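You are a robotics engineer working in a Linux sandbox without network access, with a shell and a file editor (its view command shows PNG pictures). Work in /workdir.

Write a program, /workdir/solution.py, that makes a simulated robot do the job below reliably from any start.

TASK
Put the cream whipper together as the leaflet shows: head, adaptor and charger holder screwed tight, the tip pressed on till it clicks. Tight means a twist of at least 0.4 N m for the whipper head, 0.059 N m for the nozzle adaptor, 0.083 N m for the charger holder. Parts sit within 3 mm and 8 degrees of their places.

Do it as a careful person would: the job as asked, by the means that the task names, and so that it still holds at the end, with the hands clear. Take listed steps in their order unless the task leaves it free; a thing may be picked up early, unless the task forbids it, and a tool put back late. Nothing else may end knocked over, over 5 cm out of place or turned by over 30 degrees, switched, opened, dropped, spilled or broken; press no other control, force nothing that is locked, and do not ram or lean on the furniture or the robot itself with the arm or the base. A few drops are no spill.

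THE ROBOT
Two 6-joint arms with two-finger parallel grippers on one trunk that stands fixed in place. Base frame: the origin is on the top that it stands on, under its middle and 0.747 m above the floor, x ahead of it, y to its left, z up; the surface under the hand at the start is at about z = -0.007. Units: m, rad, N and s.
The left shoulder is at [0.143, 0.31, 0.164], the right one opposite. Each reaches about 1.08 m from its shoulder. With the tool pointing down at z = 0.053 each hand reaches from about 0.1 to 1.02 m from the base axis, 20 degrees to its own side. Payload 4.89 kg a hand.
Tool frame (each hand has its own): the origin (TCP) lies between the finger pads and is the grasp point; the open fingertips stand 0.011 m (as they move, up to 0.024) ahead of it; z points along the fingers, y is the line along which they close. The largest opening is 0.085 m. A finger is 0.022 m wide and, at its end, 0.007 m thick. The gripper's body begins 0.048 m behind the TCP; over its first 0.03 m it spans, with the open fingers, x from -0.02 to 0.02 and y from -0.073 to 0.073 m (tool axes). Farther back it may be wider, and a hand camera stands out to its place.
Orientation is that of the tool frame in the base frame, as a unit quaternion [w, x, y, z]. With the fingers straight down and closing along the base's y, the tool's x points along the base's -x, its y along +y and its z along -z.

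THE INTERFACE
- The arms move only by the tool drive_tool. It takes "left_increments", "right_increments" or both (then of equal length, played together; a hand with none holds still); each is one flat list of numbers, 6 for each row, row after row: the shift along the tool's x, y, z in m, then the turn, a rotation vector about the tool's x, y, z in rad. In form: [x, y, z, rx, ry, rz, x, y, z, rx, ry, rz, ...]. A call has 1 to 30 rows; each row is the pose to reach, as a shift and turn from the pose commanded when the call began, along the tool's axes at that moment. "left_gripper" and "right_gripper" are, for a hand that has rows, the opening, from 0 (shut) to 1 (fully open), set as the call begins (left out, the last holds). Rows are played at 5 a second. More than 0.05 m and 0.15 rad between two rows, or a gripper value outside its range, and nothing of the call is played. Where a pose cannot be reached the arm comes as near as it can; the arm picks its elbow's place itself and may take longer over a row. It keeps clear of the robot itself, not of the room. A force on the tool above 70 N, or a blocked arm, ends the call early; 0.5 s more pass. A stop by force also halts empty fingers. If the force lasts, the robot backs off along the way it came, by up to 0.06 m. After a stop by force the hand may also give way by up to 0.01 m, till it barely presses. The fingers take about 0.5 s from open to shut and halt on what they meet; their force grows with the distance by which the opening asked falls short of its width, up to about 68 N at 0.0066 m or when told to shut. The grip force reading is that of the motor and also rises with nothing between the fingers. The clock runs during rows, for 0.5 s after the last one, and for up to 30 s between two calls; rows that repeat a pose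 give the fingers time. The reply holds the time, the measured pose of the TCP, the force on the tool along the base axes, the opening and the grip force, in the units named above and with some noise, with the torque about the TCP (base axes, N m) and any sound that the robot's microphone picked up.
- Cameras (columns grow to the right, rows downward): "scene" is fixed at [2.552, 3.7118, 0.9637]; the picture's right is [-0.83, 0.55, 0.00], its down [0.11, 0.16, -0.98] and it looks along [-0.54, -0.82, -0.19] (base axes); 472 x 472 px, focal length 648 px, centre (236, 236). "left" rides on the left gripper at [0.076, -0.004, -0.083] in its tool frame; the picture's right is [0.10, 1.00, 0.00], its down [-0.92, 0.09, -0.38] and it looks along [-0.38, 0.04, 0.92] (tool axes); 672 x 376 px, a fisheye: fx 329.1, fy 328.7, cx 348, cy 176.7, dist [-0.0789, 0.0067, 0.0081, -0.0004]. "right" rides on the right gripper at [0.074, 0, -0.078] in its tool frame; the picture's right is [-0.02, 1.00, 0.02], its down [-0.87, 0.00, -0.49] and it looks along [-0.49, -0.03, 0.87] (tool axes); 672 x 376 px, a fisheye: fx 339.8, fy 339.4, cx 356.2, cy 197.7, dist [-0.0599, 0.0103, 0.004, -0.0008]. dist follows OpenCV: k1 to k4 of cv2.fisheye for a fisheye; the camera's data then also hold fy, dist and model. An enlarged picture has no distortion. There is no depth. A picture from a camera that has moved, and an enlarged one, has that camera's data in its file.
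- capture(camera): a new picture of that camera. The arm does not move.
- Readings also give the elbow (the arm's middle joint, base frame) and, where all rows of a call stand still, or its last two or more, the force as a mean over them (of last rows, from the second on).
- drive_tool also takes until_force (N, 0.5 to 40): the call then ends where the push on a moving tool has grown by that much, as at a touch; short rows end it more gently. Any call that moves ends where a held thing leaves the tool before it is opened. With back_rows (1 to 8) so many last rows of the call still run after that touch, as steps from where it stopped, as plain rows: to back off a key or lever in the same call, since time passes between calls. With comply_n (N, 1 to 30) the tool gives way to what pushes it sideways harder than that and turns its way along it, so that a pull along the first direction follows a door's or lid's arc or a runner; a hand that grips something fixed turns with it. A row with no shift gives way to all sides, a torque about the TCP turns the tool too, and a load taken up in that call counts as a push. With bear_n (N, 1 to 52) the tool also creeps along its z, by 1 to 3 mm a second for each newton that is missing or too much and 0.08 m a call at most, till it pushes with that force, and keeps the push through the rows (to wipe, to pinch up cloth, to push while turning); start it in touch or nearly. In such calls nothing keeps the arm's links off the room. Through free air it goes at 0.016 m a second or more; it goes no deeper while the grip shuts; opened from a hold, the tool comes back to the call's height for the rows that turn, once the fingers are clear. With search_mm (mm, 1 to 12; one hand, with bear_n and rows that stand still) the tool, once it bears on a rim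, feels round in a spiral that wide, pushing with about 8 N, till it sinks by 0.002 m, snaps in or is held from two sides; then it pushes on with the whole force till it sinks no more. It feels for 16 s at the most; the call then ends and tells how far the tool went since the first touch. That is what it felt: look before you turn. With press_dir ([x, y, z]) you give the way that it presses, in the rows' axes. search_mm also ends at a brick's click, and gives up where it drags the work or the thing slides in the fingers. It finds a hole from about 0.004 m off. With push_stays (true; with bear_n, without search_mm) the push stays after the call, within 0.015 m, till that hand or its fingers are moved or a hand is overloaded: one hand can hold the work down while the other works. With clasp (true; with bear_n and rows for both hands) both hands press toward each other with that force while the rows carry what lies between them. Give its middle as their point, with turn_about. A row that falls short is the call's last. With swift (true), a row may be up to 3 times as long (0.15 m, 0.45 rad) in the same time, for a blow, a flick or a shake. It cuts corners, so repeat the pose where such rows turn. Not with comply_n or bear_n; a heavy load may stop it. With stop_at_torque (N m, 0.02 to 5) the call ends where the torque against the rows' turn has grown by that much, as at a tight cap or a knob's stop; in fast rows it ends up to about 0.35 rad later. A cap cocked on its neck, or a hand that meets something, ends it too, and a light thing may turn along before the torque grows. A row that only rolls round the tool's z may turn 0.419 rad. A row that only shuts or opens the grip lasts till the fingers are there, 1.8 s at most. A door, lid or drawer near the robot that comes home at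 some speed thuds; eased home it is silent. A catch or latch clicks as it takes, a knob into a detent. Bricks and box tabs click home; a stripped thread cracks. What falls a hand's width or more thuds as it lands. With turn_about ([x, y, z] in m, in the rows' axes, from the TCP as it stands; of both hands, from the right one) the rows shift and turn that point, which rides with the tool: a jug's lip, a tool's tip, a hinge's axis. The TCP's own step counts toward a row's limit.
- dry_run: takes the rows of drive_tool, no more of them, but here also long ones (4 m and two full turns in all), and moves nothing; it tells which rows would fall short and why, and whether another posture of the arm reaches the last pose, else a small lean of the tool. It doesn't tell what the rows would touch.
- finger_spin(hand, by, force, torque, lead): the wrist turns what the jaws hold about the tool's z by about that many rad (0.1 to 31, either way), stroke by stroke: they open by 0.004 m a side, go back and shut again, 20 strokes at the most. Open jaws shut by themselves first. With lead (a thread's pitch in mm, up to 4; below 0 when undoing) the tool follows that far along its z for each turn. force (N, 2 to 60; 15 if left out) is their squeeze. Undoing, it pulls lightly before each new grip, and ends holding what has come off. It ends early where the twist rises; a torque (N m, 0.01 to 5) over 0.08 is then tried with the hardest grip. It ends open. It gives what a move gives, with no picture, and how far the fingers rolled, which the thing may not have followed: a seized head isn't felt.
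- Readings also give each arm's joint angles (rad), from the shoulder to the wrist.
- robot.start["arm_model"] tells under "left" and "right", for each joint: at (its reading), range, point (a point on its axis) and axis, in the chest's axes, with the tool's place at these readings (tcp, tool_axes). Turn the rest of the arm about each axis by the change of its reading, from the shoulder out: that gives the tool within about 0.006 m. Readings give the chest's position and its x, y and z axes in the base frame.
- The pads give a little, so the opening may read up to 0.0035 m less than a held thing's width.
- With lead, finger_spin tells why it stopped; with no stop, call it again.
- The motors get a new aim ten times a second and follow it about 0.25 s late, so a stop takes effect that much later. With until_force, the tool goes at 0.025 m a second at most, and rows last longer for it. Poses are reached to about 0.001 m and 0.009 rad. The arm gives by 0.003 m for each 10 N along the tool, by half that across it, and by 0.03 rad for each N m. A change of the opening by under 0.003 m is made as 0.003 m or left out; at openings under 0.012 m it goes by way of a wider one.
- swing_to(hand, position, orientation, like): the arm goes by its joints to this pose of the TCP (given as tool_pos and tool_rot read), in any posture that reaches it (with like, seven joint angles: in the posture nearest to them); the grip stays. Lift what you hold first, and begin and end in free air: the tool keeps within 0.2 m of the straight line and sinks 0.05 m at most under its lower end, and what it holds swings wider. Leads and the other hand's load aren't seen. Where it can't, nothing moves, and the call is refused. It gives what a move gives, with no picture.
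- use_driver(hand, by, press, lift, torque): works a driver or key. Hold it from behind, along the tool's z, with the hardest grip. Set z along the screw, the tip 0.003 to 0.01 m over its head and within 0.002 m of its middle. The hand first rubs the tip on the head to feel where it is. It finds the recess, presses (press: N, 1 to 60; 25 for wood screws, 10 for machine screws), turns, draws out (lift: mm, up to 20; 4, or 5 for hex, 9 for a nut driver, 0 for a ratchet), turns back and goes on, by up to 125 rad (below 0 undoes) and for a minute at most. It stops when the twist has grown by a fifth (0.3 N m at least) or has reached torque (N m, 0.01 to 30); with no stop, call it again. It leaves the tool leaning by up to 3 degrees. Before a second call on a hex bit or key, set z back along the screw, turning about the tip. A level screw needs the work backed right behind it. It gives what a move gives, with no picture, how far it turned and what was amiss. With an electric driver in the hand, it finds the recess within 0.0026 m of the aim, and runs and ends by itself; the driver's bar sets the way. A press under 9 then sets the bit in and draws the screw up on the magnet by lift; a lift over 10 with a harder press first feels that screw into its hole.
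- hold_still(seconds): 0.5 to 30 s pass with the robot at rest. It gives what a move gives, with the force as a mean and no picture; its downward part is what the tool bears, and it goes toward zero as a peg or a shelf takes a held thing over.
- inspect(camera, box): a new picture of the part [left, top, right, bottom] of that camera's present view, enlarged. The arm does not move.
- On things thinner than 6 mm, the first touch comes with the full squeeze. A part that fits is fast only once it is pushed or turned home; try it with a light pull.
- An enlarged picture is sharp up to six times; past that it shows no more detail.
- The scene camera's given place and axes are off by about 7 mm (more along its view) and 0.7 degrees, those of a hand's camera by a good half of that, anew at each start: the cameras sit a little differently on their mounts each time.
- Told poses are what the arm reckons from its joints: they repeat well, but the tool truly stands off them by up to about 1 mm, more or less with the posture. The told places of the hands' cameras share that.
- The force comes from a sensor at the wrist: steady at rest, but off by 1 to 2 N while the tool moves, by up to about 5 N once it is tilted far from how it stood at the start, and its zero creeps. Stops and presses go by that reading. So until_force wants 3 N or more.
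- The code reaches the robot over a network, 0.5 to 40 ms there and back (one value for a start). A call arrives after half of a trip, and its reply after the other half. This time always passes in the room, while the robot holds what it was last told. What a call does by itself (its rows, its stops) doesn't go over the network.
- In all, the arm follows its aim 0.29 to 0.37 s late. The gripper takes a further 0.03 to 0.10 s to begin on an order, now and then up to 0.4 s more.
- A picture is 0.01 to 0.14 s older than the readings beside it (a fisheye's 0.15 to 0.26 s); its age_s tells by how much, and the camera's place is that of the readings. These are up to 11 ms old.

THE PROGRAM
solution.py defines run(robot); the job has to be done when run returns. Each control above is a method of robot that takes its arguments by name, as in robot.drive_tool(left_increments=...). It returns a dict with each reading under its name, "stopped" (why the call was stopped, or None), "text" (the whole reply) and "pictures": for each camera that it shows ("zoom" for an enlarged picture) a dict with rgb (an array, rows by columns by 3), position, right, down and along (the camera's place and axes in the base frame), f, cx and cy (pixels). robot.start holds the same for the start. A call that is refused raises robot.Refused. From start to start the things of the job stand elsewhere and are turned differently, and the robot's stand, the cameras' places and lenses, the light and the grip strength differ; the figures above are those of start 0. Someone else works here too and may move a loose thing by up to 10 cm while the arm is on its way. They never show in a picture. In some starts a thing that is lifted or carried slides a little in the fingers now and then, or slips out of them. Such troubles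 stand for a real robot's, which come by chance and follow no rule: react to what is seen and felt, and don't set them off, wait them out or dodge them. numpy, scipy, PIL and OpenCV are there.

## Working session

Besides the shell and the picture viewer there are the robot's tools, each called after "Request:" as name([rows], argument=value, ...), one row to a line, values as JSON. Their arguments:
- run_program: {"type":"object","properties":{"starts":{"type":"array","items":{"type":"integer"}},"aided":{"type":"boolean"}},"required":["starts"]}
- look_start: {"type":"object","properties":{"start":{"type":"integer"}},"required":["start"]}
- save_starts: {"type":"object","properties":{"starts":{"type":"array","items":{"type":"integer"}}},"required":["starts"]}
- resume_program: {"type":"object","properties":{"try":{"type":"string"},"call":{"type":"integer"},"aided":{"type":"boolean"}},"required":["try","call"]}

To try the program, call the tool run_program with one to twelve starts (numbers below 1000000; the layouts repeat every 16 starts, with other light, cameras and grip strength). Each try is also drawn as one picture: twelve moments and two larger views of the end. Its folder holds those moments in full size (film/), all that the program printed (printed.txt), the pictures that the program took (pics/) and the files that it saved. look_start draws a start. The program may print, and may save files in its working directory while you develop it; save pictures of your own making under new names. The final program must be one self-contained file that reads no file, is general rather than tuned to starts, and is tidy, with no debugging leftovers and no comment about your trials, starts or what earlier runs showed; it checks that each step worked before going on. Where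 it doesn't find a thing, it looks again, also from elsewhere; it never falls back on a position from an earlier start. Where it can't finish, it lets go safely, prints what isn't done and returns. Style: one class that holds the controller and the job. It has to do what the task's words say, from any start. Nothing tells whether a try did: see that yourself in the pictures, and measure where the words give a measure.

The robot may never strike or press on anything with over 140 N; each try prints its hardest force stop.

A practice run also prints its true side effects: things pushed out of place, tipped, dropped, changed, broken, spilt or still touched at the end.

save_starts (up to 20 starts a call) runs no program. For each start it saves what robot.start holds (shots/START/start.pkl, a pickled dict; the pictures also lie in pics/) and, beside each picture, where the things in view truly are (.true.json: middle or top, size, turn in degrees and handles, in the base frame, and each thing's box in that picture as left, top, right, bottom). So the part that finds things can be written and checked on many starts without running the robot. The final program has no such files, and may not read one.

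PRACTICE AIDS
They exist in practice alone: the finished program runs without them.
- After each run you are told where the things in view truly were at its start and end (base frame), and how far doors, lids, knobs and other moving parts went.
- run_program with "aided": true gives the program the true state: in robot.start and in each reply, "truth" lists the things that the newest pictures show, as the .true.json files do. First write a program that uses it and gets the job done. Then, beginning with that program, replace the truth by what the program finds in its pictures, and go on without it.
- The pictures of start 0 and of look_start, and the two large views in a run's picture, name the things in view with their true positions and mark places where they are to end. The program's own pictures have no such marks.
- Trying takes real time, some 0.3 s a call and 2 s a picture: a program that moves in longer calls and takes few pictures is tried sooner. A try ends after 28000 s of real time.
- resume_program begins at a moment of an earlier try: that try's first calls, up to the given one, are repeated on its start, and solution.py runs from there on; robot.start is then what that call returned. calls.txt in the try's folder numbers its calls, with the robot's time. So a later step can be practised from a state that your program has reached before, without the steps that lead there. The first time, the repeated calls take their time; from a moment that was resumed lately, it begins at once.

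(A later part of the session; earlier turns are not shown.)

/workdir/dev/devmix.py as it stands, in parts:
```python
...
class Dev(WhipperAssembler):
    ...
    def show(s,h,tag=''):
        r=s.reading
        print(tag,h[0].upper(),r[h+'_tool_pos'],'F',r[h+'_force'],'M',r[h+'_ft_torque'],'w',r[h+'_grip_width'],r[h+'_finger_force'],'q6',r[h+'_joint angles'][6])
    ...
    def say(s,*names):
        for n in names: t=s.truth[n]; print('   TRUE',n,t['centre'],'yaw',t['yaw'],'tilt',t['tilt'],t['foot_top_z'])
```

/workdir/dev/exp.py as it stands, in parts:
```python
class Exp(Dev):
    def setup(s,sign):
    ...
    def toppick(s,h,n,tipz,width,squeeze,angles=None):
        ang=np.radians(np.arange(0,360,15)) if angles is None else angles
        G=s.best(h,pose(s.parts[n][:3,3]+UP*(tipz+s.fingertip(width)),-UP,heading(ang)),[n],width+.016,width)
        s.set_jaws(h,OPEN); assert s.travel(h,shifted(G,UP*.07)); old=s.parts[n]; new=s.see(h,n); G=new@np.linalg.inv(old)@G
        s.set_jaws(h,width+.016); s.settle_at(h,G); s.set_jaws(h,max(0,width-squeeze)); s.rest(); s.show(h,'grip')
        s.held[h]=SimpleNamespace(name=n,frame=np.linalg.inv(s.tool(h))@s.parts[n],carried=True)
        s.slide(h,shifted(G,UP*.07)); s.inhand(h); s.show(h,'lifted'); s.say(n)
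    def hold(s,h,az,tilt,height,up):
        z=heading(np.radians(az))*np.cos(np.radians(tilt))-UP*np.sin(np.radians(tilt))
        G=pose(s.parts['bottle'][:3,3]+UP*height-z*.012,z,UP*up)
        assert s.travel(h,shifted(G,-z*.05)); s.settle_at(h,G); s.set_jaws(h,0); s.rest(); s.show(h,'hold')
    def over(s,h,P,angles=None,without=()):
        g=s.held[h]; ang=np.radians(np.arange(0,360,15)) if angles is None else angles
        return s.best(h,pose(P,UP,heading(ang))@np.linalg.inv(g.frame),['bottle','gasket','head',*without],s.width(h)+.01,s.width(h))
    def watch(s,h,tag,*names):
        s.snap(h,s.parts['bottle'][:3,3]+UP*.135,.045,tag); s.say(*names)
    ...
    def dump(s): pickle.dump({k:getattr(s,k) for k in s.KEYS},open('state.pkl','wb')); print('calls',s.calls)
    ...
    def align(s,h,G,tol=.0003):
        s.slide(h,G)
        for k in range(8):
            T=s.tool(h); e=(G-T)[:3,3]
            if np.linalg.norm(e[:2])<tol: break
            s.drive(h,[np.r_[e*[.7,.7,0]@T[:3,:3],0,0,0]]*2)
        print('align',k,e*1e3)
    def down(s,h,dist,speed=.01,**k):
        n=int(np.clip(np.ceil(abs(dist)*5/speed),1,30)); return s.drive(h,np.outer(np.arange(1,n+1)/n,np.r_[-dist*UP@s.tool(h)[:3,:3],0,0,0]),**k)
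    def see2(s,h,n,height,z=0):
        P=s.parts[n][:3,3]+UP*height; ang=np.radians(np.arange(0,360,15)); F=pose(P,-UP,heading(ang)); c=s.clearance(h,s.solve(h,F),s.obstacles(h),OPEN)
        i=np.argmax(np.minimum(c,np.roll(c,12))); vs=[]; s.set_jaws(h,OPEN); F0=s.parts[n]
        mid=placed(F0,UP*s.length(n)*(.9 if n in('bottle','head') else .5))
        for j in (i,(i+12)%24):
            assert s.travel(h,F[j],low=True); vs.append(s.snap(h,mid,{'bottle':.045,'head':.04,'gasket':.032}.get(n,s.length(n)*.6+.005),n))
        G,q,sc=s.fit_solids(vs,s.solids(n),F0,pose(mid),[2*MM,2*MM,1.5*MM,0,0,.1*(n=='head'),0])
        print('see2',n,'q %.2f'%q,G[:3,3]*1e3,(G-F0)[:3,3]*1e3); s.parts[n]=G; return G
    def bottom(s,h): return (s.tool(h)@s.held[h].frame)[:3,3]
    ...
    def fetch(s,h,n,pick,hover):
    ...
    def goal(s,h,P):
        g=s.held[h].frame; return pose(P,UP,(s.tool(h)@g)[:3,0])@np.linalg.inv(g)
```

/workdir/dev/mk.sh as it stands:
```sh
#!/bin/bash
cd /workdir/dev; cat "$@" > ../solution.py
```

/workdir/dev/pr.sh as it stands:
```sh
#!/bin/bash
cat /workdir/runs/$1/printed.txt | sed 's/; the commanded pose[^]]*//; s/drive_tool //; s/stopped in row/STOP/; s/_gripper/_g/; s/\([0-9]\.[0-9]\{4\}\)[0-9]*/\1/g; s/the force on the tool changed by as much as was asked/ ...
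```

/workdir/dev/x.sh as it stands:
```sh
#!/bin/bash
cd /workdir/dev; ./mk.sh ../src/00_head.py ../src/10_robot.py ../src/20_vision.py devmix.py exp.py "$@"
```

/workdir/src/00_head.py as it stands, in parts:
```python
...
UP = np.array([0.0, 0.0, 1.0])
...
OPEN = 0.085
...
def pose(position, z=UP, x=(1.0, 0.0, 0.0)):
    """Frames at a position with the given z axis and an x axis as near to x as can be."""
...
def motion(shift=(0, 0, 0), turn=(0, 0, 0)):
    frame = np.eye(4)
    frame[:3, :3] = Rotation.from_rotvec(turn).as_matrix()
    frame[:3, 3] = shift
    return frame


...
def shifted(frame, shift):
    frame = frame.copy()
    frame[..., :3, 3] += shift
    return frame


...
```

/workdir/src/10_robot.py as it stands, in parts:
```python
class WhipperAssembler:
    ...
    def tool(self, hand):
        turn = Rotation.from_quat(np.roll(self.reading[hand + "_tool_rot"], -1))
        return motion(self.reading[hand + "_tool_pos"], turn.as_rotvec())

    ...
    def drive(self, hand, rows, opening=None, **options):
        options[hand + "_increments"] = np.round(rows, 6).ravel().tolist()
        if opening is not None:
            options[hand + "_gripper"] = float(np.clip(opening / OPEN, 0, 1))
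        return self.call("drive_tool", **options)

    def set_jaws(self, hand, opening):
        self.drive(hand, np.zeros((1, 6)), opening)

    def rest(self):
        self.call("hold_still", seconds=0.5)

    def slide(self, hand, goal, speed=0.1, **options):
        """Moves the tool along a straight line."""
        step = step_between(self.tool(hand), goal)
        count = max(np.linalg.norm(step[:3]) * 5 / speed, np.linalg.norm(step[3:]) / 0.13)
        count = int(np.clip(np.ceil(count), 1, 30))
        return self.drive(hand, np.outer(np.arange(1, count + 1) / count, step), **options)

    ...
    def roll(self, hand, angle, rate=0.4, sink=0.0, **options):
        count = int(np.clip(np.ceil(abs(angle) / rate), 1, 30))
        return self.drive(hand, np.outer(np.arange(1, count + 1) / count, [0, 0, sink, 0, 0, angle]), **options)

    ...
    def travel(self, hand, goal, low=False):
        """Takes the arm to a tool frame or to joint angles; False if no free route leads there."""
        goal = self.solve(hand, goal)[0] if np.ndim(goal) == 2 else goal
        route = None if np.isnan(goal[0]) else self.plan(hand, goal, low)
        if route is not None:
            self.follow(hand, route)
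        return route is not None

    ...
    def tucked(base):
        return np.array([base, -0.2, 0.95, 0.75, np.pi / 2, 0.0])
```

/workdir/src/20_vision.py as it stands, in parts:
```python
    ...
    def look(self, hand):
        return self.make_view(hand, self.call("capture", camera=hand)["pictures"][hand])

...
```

Request:
run_program(starts=[1,2,4,15,17,18,20,31], aided=true)

```text
start 1: the program ran to its end; ended at 187 s after 172 calls; force stops 0; side effects: none; picture: runs/018_start1/film.png
truly, at the start (base frame, m): whipper bottle middle [0.195, 0.161, 0.063], turned 116.0 degrees; head gasket middle [0.233, 0.067, 0.002], turned -128.0 degrees; valve piston middle [0.311, 0.137, 0.009], turned -35.0 degrees; gas charger middle [0.202, 0.001, 0.03], turned 1.0 degrees; whipper head middle [0.356, 0.236, 0.019], turned 43.0 degrees; nozzle adaptor middle [0.471, 0.062, 0.008], turned 171.0 degrees; charger holder middle [0.459, 0.143, 0.011], turned -126.0 degrees; piping tip middle [0.246, -0.069, 0.006], turned 174.0 degrees; leaflet middle [0.646, 0.035, 0.126], turned -94.0 degrees; grey drying board middle [0.357, -0.152, 0.005], turned -72.0 degrees
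truly, at the end (base frame, m): whipper bottle middle [0.195, 0.161, 0.063], turned 116.0 degrees; head gasket middle [0.233, 0.066, 0.002], turned -132.0 degrees; valve piston middle [0.394, 0.186, 0.004], turned -74.0 degrees; gas charger middle [0.202, 0.001, 0.03], turned 1.0 degrees; whipper head middle [0.358, 0.238, 0.019], turned 31.0 degrees; nozzle adaptor middle [0.471, 0.062, 0.008], turned 171.0 degrees; charger holder middle [0.459, 0.143, 0.011], turned -126.0 degrees; piping tip middle [0.246, -0.069, 0.006], turned 174.0 degrees; leaflet middle [0.646, 0.035, 0.126], turned -94.0 degrees; grey drying board middle [0.357, -0.152, 0.005], turned -72.0 degrees
gasket ok [  -1.        ]
head ok [          -5.]
piston LOST d.slide(W,shifted(T,[-.02,.05,.09])); as at [0.2917 0.1862 0.1932] -> [0.394, 0.186, 0.004] tilt 90
head ok [     1. -1.   -7.]
gasket ok [           ]
head ok [           ]

start 2: the program ran to its end; ended at 191 s after 169 calls; force stops 0; side effects: none; picture: runs/018_start2/film.png
truly, at the start (base frame, m): whipper bottle middle [0.174, -0.05, 0.055], turned 169.0 degrees; head gasket middle [0.218, 0.086, -0.001], turned 171.0 degrees; valve piston middle [0.472, 0.073, 0.005], turned -18.0 degrees; gas charger middle [0.291, 0.095, 0.024], turned -32.0 degrees; whipper head middle [0.392, 0.113, 0.014], turned -67.0 degrees; nozzle adaptor middle [0.106, 0.025, 0.003], turned -166.0 degrees; charger holder middle [0.251, 0.317, 0.006], turned 2.0 degrees; piping tip middle [0.243, -0.054, 0.002], turned 50.0 degrees; leaflet middle [0.616, 0.045, 0.135], turned -85.0 degrees; grey drying board middle [0.341, -0.067, 0.001], turned -56.0 degrees
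truly, at the end (base frame, m): whipper bottle middle [0.174, -0.05, 0.055], turned 169.0 degrees; head gasket middle [0.219, 0.086, -0.001], turned 171.0 degrees; valve piston middle [0.471, 0.073, 0.005], turned -18.0 degrees; gas charger middle [0.291, 0.095, 0.024], turned -32.0 degrees; whipper head middle [0.396, 0.107, 0.014], turned -18.0 degrees; nozzle adaptor middle [0.106, 0.025, 0.003], turned -166.0 degrees; charger holder middle [0.251, 0.317, 0.006], turned 2.0 degrees; piping tip middle [0.243, -0.054, 0.002], turned 50.0 degrees; leaflet middle [0.616, 0.045, 0.135], turned -85.0 degrees; grey drying board middle [0.341, -0.067, 0.001], turned -56.0 degrees
gasket ok [           ]
head ok [           ]
piston ok [-1.          ]
head ok [-1.          ]
gasket ok [           ]
head LOST assert d.width(W)>.003 at [0.3822 0.1087 0.0893] -> [0.396, 0.107, 0.014] tilt 0

start 4: the program ran to its end; ended at 187 s after 165 calls; force stops 0; side effects: none; picture: runs/018_start4/film.png
truly, at the start (base frame, m): whipper bottle middle [0.486, 0.048, 0.059], turned -116.0 degrees; head gasket middle [0.139, -0.089, 0.003], turned 52.0 degrees; valve piston middle [0.223, -0.036, 0.009], turned -76.0 degrees; gas charger middle [0.336, 0.076, 0.029], turned 50.0 degrees; whipper head middle [0.286, 0.154, 0.018], turned -163.0 degrees; nozzle adaptor middle [0.14, -0.265, 0.008], turned -116.0 degrees; charger holder middle [0.429, 0.273, 0.01], turned 47.0 degrees; piping tip middle [0.364, 0.136, 0.006], turned 10.0 degrees; leaflet middle [0.668, 0.091, 0.128], turned -86.0 degrees
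truly, at the end (base frame, m): whipper bottle middle [0.486, 0.048, 0.059], turned -116.0 degrees; head gasket middle [0.142, -0.094, 0.003], turned 55.0 degrees; valve piston middle [0.222, -0.036, 0.009], turned -76.0 degrees; gas charger middle [0.336, 0.076, 0.029], turned 50.0 degrees; whipper head middle [0.282, 0.156, 0.018], turned -171.0 degrees; nozzle adaptor middle [0.14, -0.265, 0.008], turned -116.0 degrees; charger holder middle [0.429, 0.273, 0.01], turned 47.0 degrees; piping tip middle [0.364, 0.136, 0.006], turned 10.0 degrees; grey drying board middle [0.286, -0.143, 0.006], turned -37.0 degrees; leaflet middle [0.668, 0.091, 0.128], turned -86.0 degrees
gasket ok [           ]
head LOST assert d.width(W)>.003 at [0.2833 0.1654 0.0932] -> [0.283, 0.156, 0.018] tilt 0
piston ok [           ]
head ok [           ]
gasket LOST d.slide(W,shifted(T,[0,0,.08])); assert  at [ 0.1387 -0.0891  0.1741] -> [0.142, -0.094, 0.003] tilt 0
head ok [           ]

start 15: the program ran to its end; ended at 204 s after 174 calls; force stops 0; side effects: none; picture: runs/018_start15/film.png
truly, at the start (base frame, m): whipper bottle middle [0.252, -0.029, 0.055], turned 156.0 degrees; head gasket middle [0.366, 0.275, -0.003], turned -7.0 degrees; valve piston middle [0.381, -0.22, 0.003], turned -132.0 degrees; gas charger middle [0.146, -0.111, 0.023], turned -2.0 degrees; whipper head middle [0.346, 0.087, 0.012], turned -116.0 degrees; nozzle adaptor middle [0.401, 0.097, 0.002], turned -77.0 degrees; charger holder middle [0.469, 0.204, 0.005], turned -172.0 degrees; piping tip middle [0.357, 0.0, 0.0], turned -20.0 degrees; leaflet middle [0.645, 0.063, 0.119], turned -104.0 degrees; grey drying board middle [0.305, -0.178, 0.0], turned -88.0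 degrees
truly, at the end (base frame, m): whipper bottle middle [0.252, -0.029, 0.055], turned 156.0 degrees; head gasket middle [0.366, 0.277, -0.003], turned -10.0 degrees; valve piston middle [0.381, -0.221, 0.003], turned -132.0 degrees; gas charger middle [0.146, -0.111, 0.023], turned -2.0 degrees; whipper head middle [0.345, 0.088, 0.012], turned -116.0 degrees; nozzle adaptor middle [0.401, 0.097, 0.002], turned -77.0 degrees; charger holder middle [0.469, 0.204, 0.005], turned -172.0 degrees; piping tip middle [0.357, 0.0, 0.0], turned -20.0 degrees; grey drying board middle [0.305, -0.178, 0.0], turned -88.0 degrees; leaflet middle [0.645, 0.063, 0.119], turned -104.0 degrees
gasket ok [           ]
head ok [           ]
piston ok [        -1.  ]
head ok [    -1.      ]
gasket ok [           ]
head ok [     1.      ]

start 17: the program ran to its end; ended at 189 s after 166 calls; force stops 0; side effects: none; picture: runs/018_start17/film.png
truly, at the start (base frame, m): whipper bottle middle [0.195, 0.161, 0.063], turned 116.0 degrees; head gasket middle [0.233, 0.067, 0.002], turned -128.0 degrees; valve piston middle [0.311, 0.137, 0.009], turned -35.0 degrees; gas charger middle [0.202, 0.001, 0.03], turned 1.0 degrees; whipper head middle [0.356, 0.236, 0.019], turned 43.0 degrees; nozzle adaptor middle [0.471, 0.062, 0.008], turned 171.0 degrees; charger holder middle [0.459, 0.143, 0.011], turned -126.0 degrees; piping tip middle [0.246, -0.069, 0.006], turned 174.0 degrees; leaflet middle [0.646, 0.035, 0.126], turned -94.0 degrees; grey drying board middle [0.357, -0.152, 0.005], turned -72.0 degrees
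truly, at the end (base frame, m): whipper bottle middle [0.195, 0.161, 0.063], turned 116.0 degrees; head gasket middle [0.231, 0.069, 0.002], turned -125.0 degrees; valve piston middle [0.315, 0.212, 0.004], turned -1.0 degrees; gas charger middle [0.202, 0.001, 0.03], turned 1.0 degrees; whipper head middle [0.355, 0.235, 0.019], turned 43.0 degrees; nozzle adaptor middle [0.471, 0.062, 0.008], turned 171.0 degrees; charger holder middle [0.459, 0.143, 0.011], turned -126.0 degrees; piping tip middle [0.246, -0.069, 0.006], turned 174.0 degrees; leaflet middle [0.646, 0.035, 0.126], turned -94.0 degrees; grey drying board middle [0.357, -0.152, 0.005], turned -72.0 degrees
gasket ok [       1.    ]
head ok [           ]
piston LOST assert d.width(W)>.003 at [0.3104 0.1363 0.1035] -> [0.315, 0.212, 0.004] tilt 90
head ok [           ]
gasket ok [           ]
head ok [     1.      ]

start 18: the program ran to its end; ended at 187 s after 170 calls; force stops 0; side effects: none; picture: runs/018_start18/film.png
truly, at the start (base frame, m): whipper bottle middle [0.174, -0.05, 0.055], turned 169.0 degrees; head gasket middle [0.218, 0.086, -0.001], turned 171.0 degrees; valve piston middle [0.472, 0.073, 0.005], turned -18.0 degrees; gas charger middle [0.291, 0.095, 0.024], turned -32.0 degrees; whipper head middle [0.392, 0.113, 0.014], turned -67.0 degrees; charger holder middle [0.251, 0.317, 0.006], turned 2.0 degrees; piping tip middle [0.243, -0.054, 0.002], turned 50.0 degrees; leaflet middle [0.616, 0.045, 0.135], turned -85.0 degrees; grey drying board middle [0.341, -0.067, 0.001], turned -56.0 degrees
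truly, at the end (base frame, m): whipper bottle middle [0.174, -0.05, 0.055], turned 169.0 degrees; head gasket middle [0.218, 0.087, -0.001], turned 174.0 degrees; gas charger middle [0.291, 0.095, 0.024], turned -32.0 degrees; whipper head middle [0.391, 0.114, 0.014], turned -66.0 degrees; nozzle adaptor middle [0.106, 0.025, 0.003], turned -166.0 degrees; charger holder middle [0.251, 0.317, 0.006], turned 2.0 degrees; piping tip middle [0.243, -0.054, 0.002], turned 50.0 degrees; grey drying board middle [0.341, -0.067, 0.001], turned -56.0 degrees; leaflet middle [0.616, 0.045, 0.135], turned -85.0 degrees
gasket ok [           ]
head ok [     1.      ]
piston ok [           ]
head ok [     1.      ]
gasket ok [           ]
head ok [           ]

start 20: the program crashed; ended at 11 s after 12 calls; force stops 0; side effects: none; picture: runs/018_start20/film.png
truly, at the start (base frame, m): whipper bottle middle [0.486, 0.048, 0.059], turned -116.0 degrees; valve piston middle [0.223, -0.036, 0.009], turned -76.0 degrees; gas charger middle [0.336, 0.076, 0.029], turned 50.0 degrees; whipper head middle [0.286, 0.154, 0.018], turned -163.0 degrees; nozzle adaptor middle [0.14, -0.265, 0.008], turned -116.0 degrees; charger holder middle [0.429, 0.273, 0.01], turned 47.0 degrees; piping tip middle [0.364, 0.136, 0.006], turned 10.0 degrees; leaflet middle [0.668, 0.091, 0.128], turned -86.0 degrees; grey drying board middle [0.286, -0.143, 0.006], turned -37.0 degrees
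truly, at the end (base frame, m): whipper bottle middle [0.486, 0.048, 0.059], turned -116.0 degrees; head gasket middle [0.139, -0.089, 0.003], turned 52.0 degrees; valve piston middle [0.223, -0.036, 0.009], turned -76.0 degrees; gas charger middle [0.336, 0.076, 0.029], turned 50.0 degrees; whipper head middle [0.286, 0.154, 0.018], turned -163.0 degrees; nozzle adaptor middle [0.14, -0.265, 0.008], turned -116.0 degrees; charger holder middle [0.429, 0.273, 0.01], turned 47.0 degrees; piping tip middle [0.364, 0.136, 0.006], turned 10.0 degrees; grey drying board middle [0.286, -0.143, 0.006], turned -37.0 degrees

start 31: the program ran to its end; ended at 200 s after 170 calls; force stops 0; side effects: none; picture: runs/018_start31/film.png
truly, at the start (base frame, m): whipper bottle middle [0.252, -0.029, 0.055], turned 156.0 degrees; head gasket middle [0.366, 0.275, -0.003], turned -7.0 degrees; valve piston middle [0.381, -0.22, 0.003], turned -132.0 degrees; gas charger middle [0.146, -0.111, 0.023], turned -2.0 degrees; whipper head middle [0.346, 0.087, 0.012], turned -116.0 degrees; nozzle adaptor middle [0.401, 0.097, 0.002], turned -77.0 degrees; charger holder middle [0.469, 0.204, 0.005], turned -172.0 degrees; piping tip middle [0.357, 0.001, 0.0], turned -20.0 degrees; leaflet middle [0.645, 0.063, 0.119], turned -104.0 degrees
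truly, at the end (base frame, m): whipper bottle middle [0.252, -0.029, 0.055], turned 156.0 degrees; head gasket middle [0.364, 0.276, -0.003], turned -6.0 degrees; gas charger middle [0.146, -0.111, 0.023], turned -2.0 degrees; whipper head middle [0.348, 0.086, 0.012], turned -116.0 degrees; nozzle adaptor middle [0.401, 0.097, 0.002], turned -77.0 degrees; charger holder middle [0.469, 0.204, 0.005], turned -172.0 degrees; piping tip middle [0.357, 0.001, 0.0], turned -20.0 degrees; grey drying board middle [0.305, -0.178, 0.0], turned -88.0 degrees; leaflet middle [0.645, 0.063, 0.119], turned -104.0 degrees
gasket ok [           ]
head ok [     1.      ]
piston ok [     1.      ]
head ok [           ]
gasket ok [           ]
head ok [           ]
```

```bash
cd /workdir/dev
cat > e15.py <<'E'
def run(robot):
    d=Exp(robot); d.setup({'holder':1,'adaptor':-1,'tip':-1}); W,H='left','right'
    print(d.travel(H,d.tucked(.3)))
    d.see2(W,'bottle',.18)
    d.hold(H,110,0,.072,1); B=d.see2(W,'bottle',.18)[:3,3]; d.say('bottle')
    G=d.fetch(W,'gasket',lambda:d.toppick(W,'gasket',.0055,.044,.044),lambda:d.over(W,B+UP*(.122-.0065)))
    d.align(W,shifted(G,UP*.010)); d.down(W,.012,until_force=4); print(d.bottom(W))
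    d.set_jaws(W,.054); d.held[W]=None; d.down(W,-.012,.1); d.set_jaws(W,.03); d.drive(W,np.zeros((8,6)),bear_n=45); d.watch(H,'g2','gasket')
    d.down(W,-.03,.1); d.set_jaws(W,OPEN); d.parts['gasket']=pose(B+UP*.1155)
    G=d.fetch(W,'head',lambda:d.toppick(W,'head',.006,.0542,.06,np.arctan2(*d.parts['head'][1::-1,0])+np.array([np.pi/2,-np.pi/2])),lambda:d.over(W,B+UP*.125)@motion(turn=(0,0,-2.8)))
    G=d.goal(W,B+UP*.125)
    d.align(W,shifted(G,UP*.003))
    d.down(W,.02,until_force=5); print(d.bottom(W)); d.watch(H,'h1','head','gasket')
    for k in range(9):
        a=np.pi*(1.5 if k==0 else 1)
        stop=d.roll(W,a,.3 if k<4 else .1,sink=.0004*a,stop_at_torque=.3)['stopped']
        d.look(H); d.say('head')
        if stop: break
        T=d.tool(W); d.set_jaws(W,.068); d.slide(W,shifted(T,UP*.034)); d.roll(W,-np.pi); d.align(W,pose(np.r_[B[:2],T[2,3]],-UP,-T[:3,0]),.0005); d.set_jaws(W,0)
    d.verbose=True
    for k in range(16):
        d.drive(W,[[0,0,0,0,0,.02]]*3)
        if abs(d.reading['left_ft_torque'][2])>.6: break
    d.rest(); d.show(W); d.show(H); d.watch(H,'h2','head','bottle'); d.verbose=False
    d.parts['head']=d.tool(W)@d.held[W].frame; d.parts['head']=pose(d.parts['head'][:3,3],UP,d.parts['head'][:3,0]); d.held[W]=None
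    d.set_jaws(W,.068); d.slide(W,shifted(d.tool(W),UP*.06)); d.see2(W,'head',.09); d.say('head','gasket','bottle')
    d.dump()
E
./x.sh e15.py
```

```text
(no output)
```

Request:
run_program(starts=[18], aided=true)

```text
start 18: the program crashed; ended at 0 s after 0 calls; force stops 0; side effects: none; picture: runs/019_start18/film.png
truly, at the start (base frame, m): whipper bottle middle [0.174, -0.05, 0.055], turned 169.0 degrees; head gasket middle [0.218, 0.086, -0.001], turned 171.0 degrees; valve piston middle [0.472, 0.073, 0.005], turned -18.0 degrees; gas charger middle [0.291, 0.095, 0.024], turned -32.0 degrees; whipper head middle [0.392, 0.113, 0.014], turned -67.0 degrees; charger holder middle [0.251, 0.317, 0.006], turned 2.0 degrees; piping tip middle [0.243, -0.054, 0.002], turned 50.0 degrees; leaflet middle [0.616, 0.045, 0.135], turned -85.0 degrees; grey drying board middle [0.341, -0.067, 0.001], turned -56.0 degrees
truly, at the end (base frame, m): whipper bottle middle [0.174, -0.05, 0.055], turned 169.0 degrees; head gasket middle [0.218, 0.086, -0.001], turned 171.0 degrees; valve piston middle [0.472, 0.073, 0.005], turned -18.0 degrees; gas charger middle [0.291, 0.095, 0.024], turned -32.0 degrees; whipper head middle [0.392, 0.113, 0.014], turned -67.0 degrees; charger holder middle [0.251, 0.317, 0.006], turned 2.0 degrees; piping tip middle [0.243, -0.054, 0.002], turned 50.0 degrees; leaflet middle [0.616, 0.045, 0.135], turned -85.0 degrees; grey drying board middle [0.341, -0.067, 0.001], turned -56.0 degrees
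Traceback (most recent call last):
  File "solution.py", line 833, in run
    d=Exp(robot); d.setup({'holder':1,'adaptor':-1,'tip':-1}); W,H='left','right'
                  ~~~~~~~^^^^^^^^^^^^^^^^^^^^^^^^^^^^^^^^^^^^
  File "solution.py", line 734, in setup
    F=s.parts[n]; c=placed(F,UP*s.length(n)/2); a=F[:3,2]*k; s.parts[n]=pose(c-a*s.length(n)/2,a,UP)
      ~~~~~~~^^^
KeyError: 'adaptor'
```

```bash
cd /workdir/dev && ./pr.sh 019_start18 150 | grep 'TRUE\|stop_at\|bear\|until\|LOST'
```

```text
(no output)
```

```bash
cd /workdir; ls; ls src dev; wc -l src/* dev/*; cat src/00_head.py
```

```text
dbg
dev
pics
runs
shots
solution.py
src
start0
dev:
base.py
cal0.py
cmpz.py
col.py
devmix.py
e1.py
e10.py
e11.py
e12.py
e13.py
e14.py
e15.py
e2.py
e3.py
e4.py
e5.py
e6.py
e7.py
e8.py
e9.py
exp.py
fing.py
mk.sh
mont.py
mos.py
off.py
pr.sh
rect.py
rect2.py
t1.py
t2.py
t3.py
x.sh
xr.sh

src:
00_head.py
10_robot.py
20_vision.py
  101 src/00_head.py
  323 src/10_robot.py
  267 src/20_vision.py
   76 dev/base.py
   44 dev/cal0.py
   12 dev/cmpz.py
   33 dev/col.py
   37 dev/devmix.py
   29 dev/e1.py
   24 dev/e10.py
   31 dev/e11.py
    9 dev/e12.py
   20 dev/e13.py
   24 dev/e14.py
   27 dev/e15.py
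   41 dev/e2.py
   40 dev/e3.py
   40 dev/e4.py
   20 dev/e5.py
   44 dev/e6.py
   36 dev/e7.py
   28 dev/e8.py
    9 dev/e9.py
  103 dev/exp.py
   18 dev/fing.py
    2 dev/mk.sh
   14 dev/mont.py
   24 dev/mos.py
   17 dev/off.py
    2 dev/pr.sh
   30 dev/rect.py
   22 dev/rect2.py
   13 dev/t1.py
   35 dev/t2.py
   25 dev/t3.py
    2 dev/x.sh
    3 dev/xr.sh
 1625 total
"""Puts a cream whipper together with two arms: one steadies the bottle, the other fits the parts."""
import itertools
from types import SimpleNamespace

import cv2
import numpy as np
from scipy import ndimage
from scipy.spatial.transform import Rotation

MM = 0.001
UP = np.array([0.0, 0.0, 1.0])
HANDS = ("left", "right")
OTHER = {"left": "right", "right": "left"}

# The right arm; the left one is its mirror image.
MIRROR = {"left": np.array([1.0, -1.0, 1.0]), "right": np.ones(3)}
SHOULDER = np.array([0.06, -0.42, 0.164])
UPPER_ARM, FOREARM, WRIST_SIDE, WRIST_LINK, HAND_LENGTH = 0.425, 0.392, 0.134, 0.1, 0.2423
JOINT_LOW = np.array([-1.6, -1.5, 0.25, -1.05, 0.3, -2.98])
JOINT_HIGH = np.array([2.3, 1.85, 2.78, 4.65, 2.84, 2.98])
OPEN = 0.085
PICTURE = np.array([672, 376])

# Half sections of the round things, upright as they go on the whipper: (radius, height) in mm.
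# All sizes share one scale, which is measured.
PROFILES = {
    "bottle": [(0, 0), (28.5, 0), (28.5, 95), (27.6, 101), (22, 107.5), (22, 122), (19.2, 122), (19.2, 20), (0, 20)],
    "gasket": [(14.03, 0), (17.6, 0), (18.3, 6.5), (22, 6.5), (22, 9.4), (14.03, 9.4)],
    "head": [(23, 0), (27.1, 0), (27.1, 23.5), (24.9, 26.5), (0, 26.5), (0, 18), (23, 18)],
    "piston": [(0, 0), (2.9, 0), (3.65, 0.9), (3.65, 10), (5.72, 10), (5.72, 20.7), (4.9, 21.7), (1.85, 21.7),
               (1.85, 19), (0, 19)],
    "adaptor": [(6.9, 0), (8.7, 0), (9.5, 0.9), (9.5, 28.1), (8.7, 29), (4.05, 29), (4.05, 37.2), (3.3, 38), (2, 38),
                (2, 26), (6.9, 26)],
    "charger": [(0, 0), (3.3, 0), (3.95, 0.7), (3.95, 11.3), (6.7, 15), (8.45, 20), (8.45, 51.5), (7.3, 56.2),
                (4, 59.9), (0, 61)],
    "holder": [(9.6, 0), (12.35, 0), (12.35, 64), (11.3, 69.3), (7, 72), (0, 72), (0, 66), (9.6, 62)],
    "tip": [(5.2, 0), (7.55, 0), (7.55, 13.3), (6.8, 17), (8, 24.7), (7.65, 31), (5.2, 39.6), (3.6, 39.6), (4.2, 1.2)],
    "valve port": [(0, 26), (6.2, 26), (6.2, 37), (5.67, 39.65), (4.8, 39.65), (4.1, 38), (4.1, 28), (0, 28)],
    "gas port": [(0, 26), (9, 26), (9, 35), (8.3, 37.8), (5.9, 37.8), (4.4, 35.8), (4.4, 27), (0, 27)],
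    "lever": [(0, 0), (3.8, 0), (3.8, 15.5), (0, 15.5)],
}
PARTS = ("bottle", "gasket", "head", "piston", "adaptor", "charger", "holder", "tip")
PORTS = {"valve port": -16.05, "gas port": 15.05}
LEVER = np.array([(0, 13, 28.5), (0, 28, 29.5), (0, 40.5, 21), (0, 47.3, 5.3)])


def unit(v):
    return np.asarray(v, float) / np.linalg.norm(v, axis=-1, keepdims=True)


def heading(angle):
    return np.stack([np.cos(angle), np.sin(angle), np.zeros_like(angle, dtype=float)], -1)


def pose(position, z=UP, x=(1.0, 0.0, 0.0)):
    """Frames at a position with the given z axis and an x axis as near to x as can be."""
    position, z, x = np.broadcast_arrays(np.asarray(position, float), unit(z), np.asarray(x, float))
    y = unit(np.cross(z, x))
    frames = np.zeros(z.shape[:-1] + (4, 4))
    frames[..., :3, :] = np.stack([np.cross(y, z), y, z, position], -1)
    frames[..., 3, 3] = 1
    return frames


def motion(shift=(0, 0, 0), turn=(0, 0, 0)):
    frame = np.eye(4)
    frame[:3, :3] = Rotation.from_rotvec(turn).as_matrix()
    frame[:3, 3] = shift
    return frame


def step_between(a, b):
    """The shift and turn that lead from frame a to frame b, along the axes of a."""
    change = np.linalg.inv(a) @ b
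    return np.concatenate([change[..., :3, 3], Rotation.from_matrix(change[..., :3, :3]).as_rotvec()], -1)


def shifted(frame, shift):
    frame = frame.copy()
    frame[..., :3, 3] += shift
    return frame


def placed(frame, points):
    return np.asarray(points, float) @ frame[:3, :3].T + frame[:3, 3]


def seen_from(frame, points):
    return (np.asarray(points, float) - frame[:3, 3]) @ frame[:3, :3]


def grid(*axes):
    return np.stack(np.meshgrid(*axes, indexing="ij"), -1).reshape(-1, len(axes)).astype(float)


def beads(a, b, radius):
    """Balls (x, y, z, radius) that fill a rod from a to b."""
    count = int(np.linalg.norm(np.subtract(b, a)) / radius * 1.5) + 2
    return np.column_stack([np.linspace(a, b, count), np.full(count, radius)])
```

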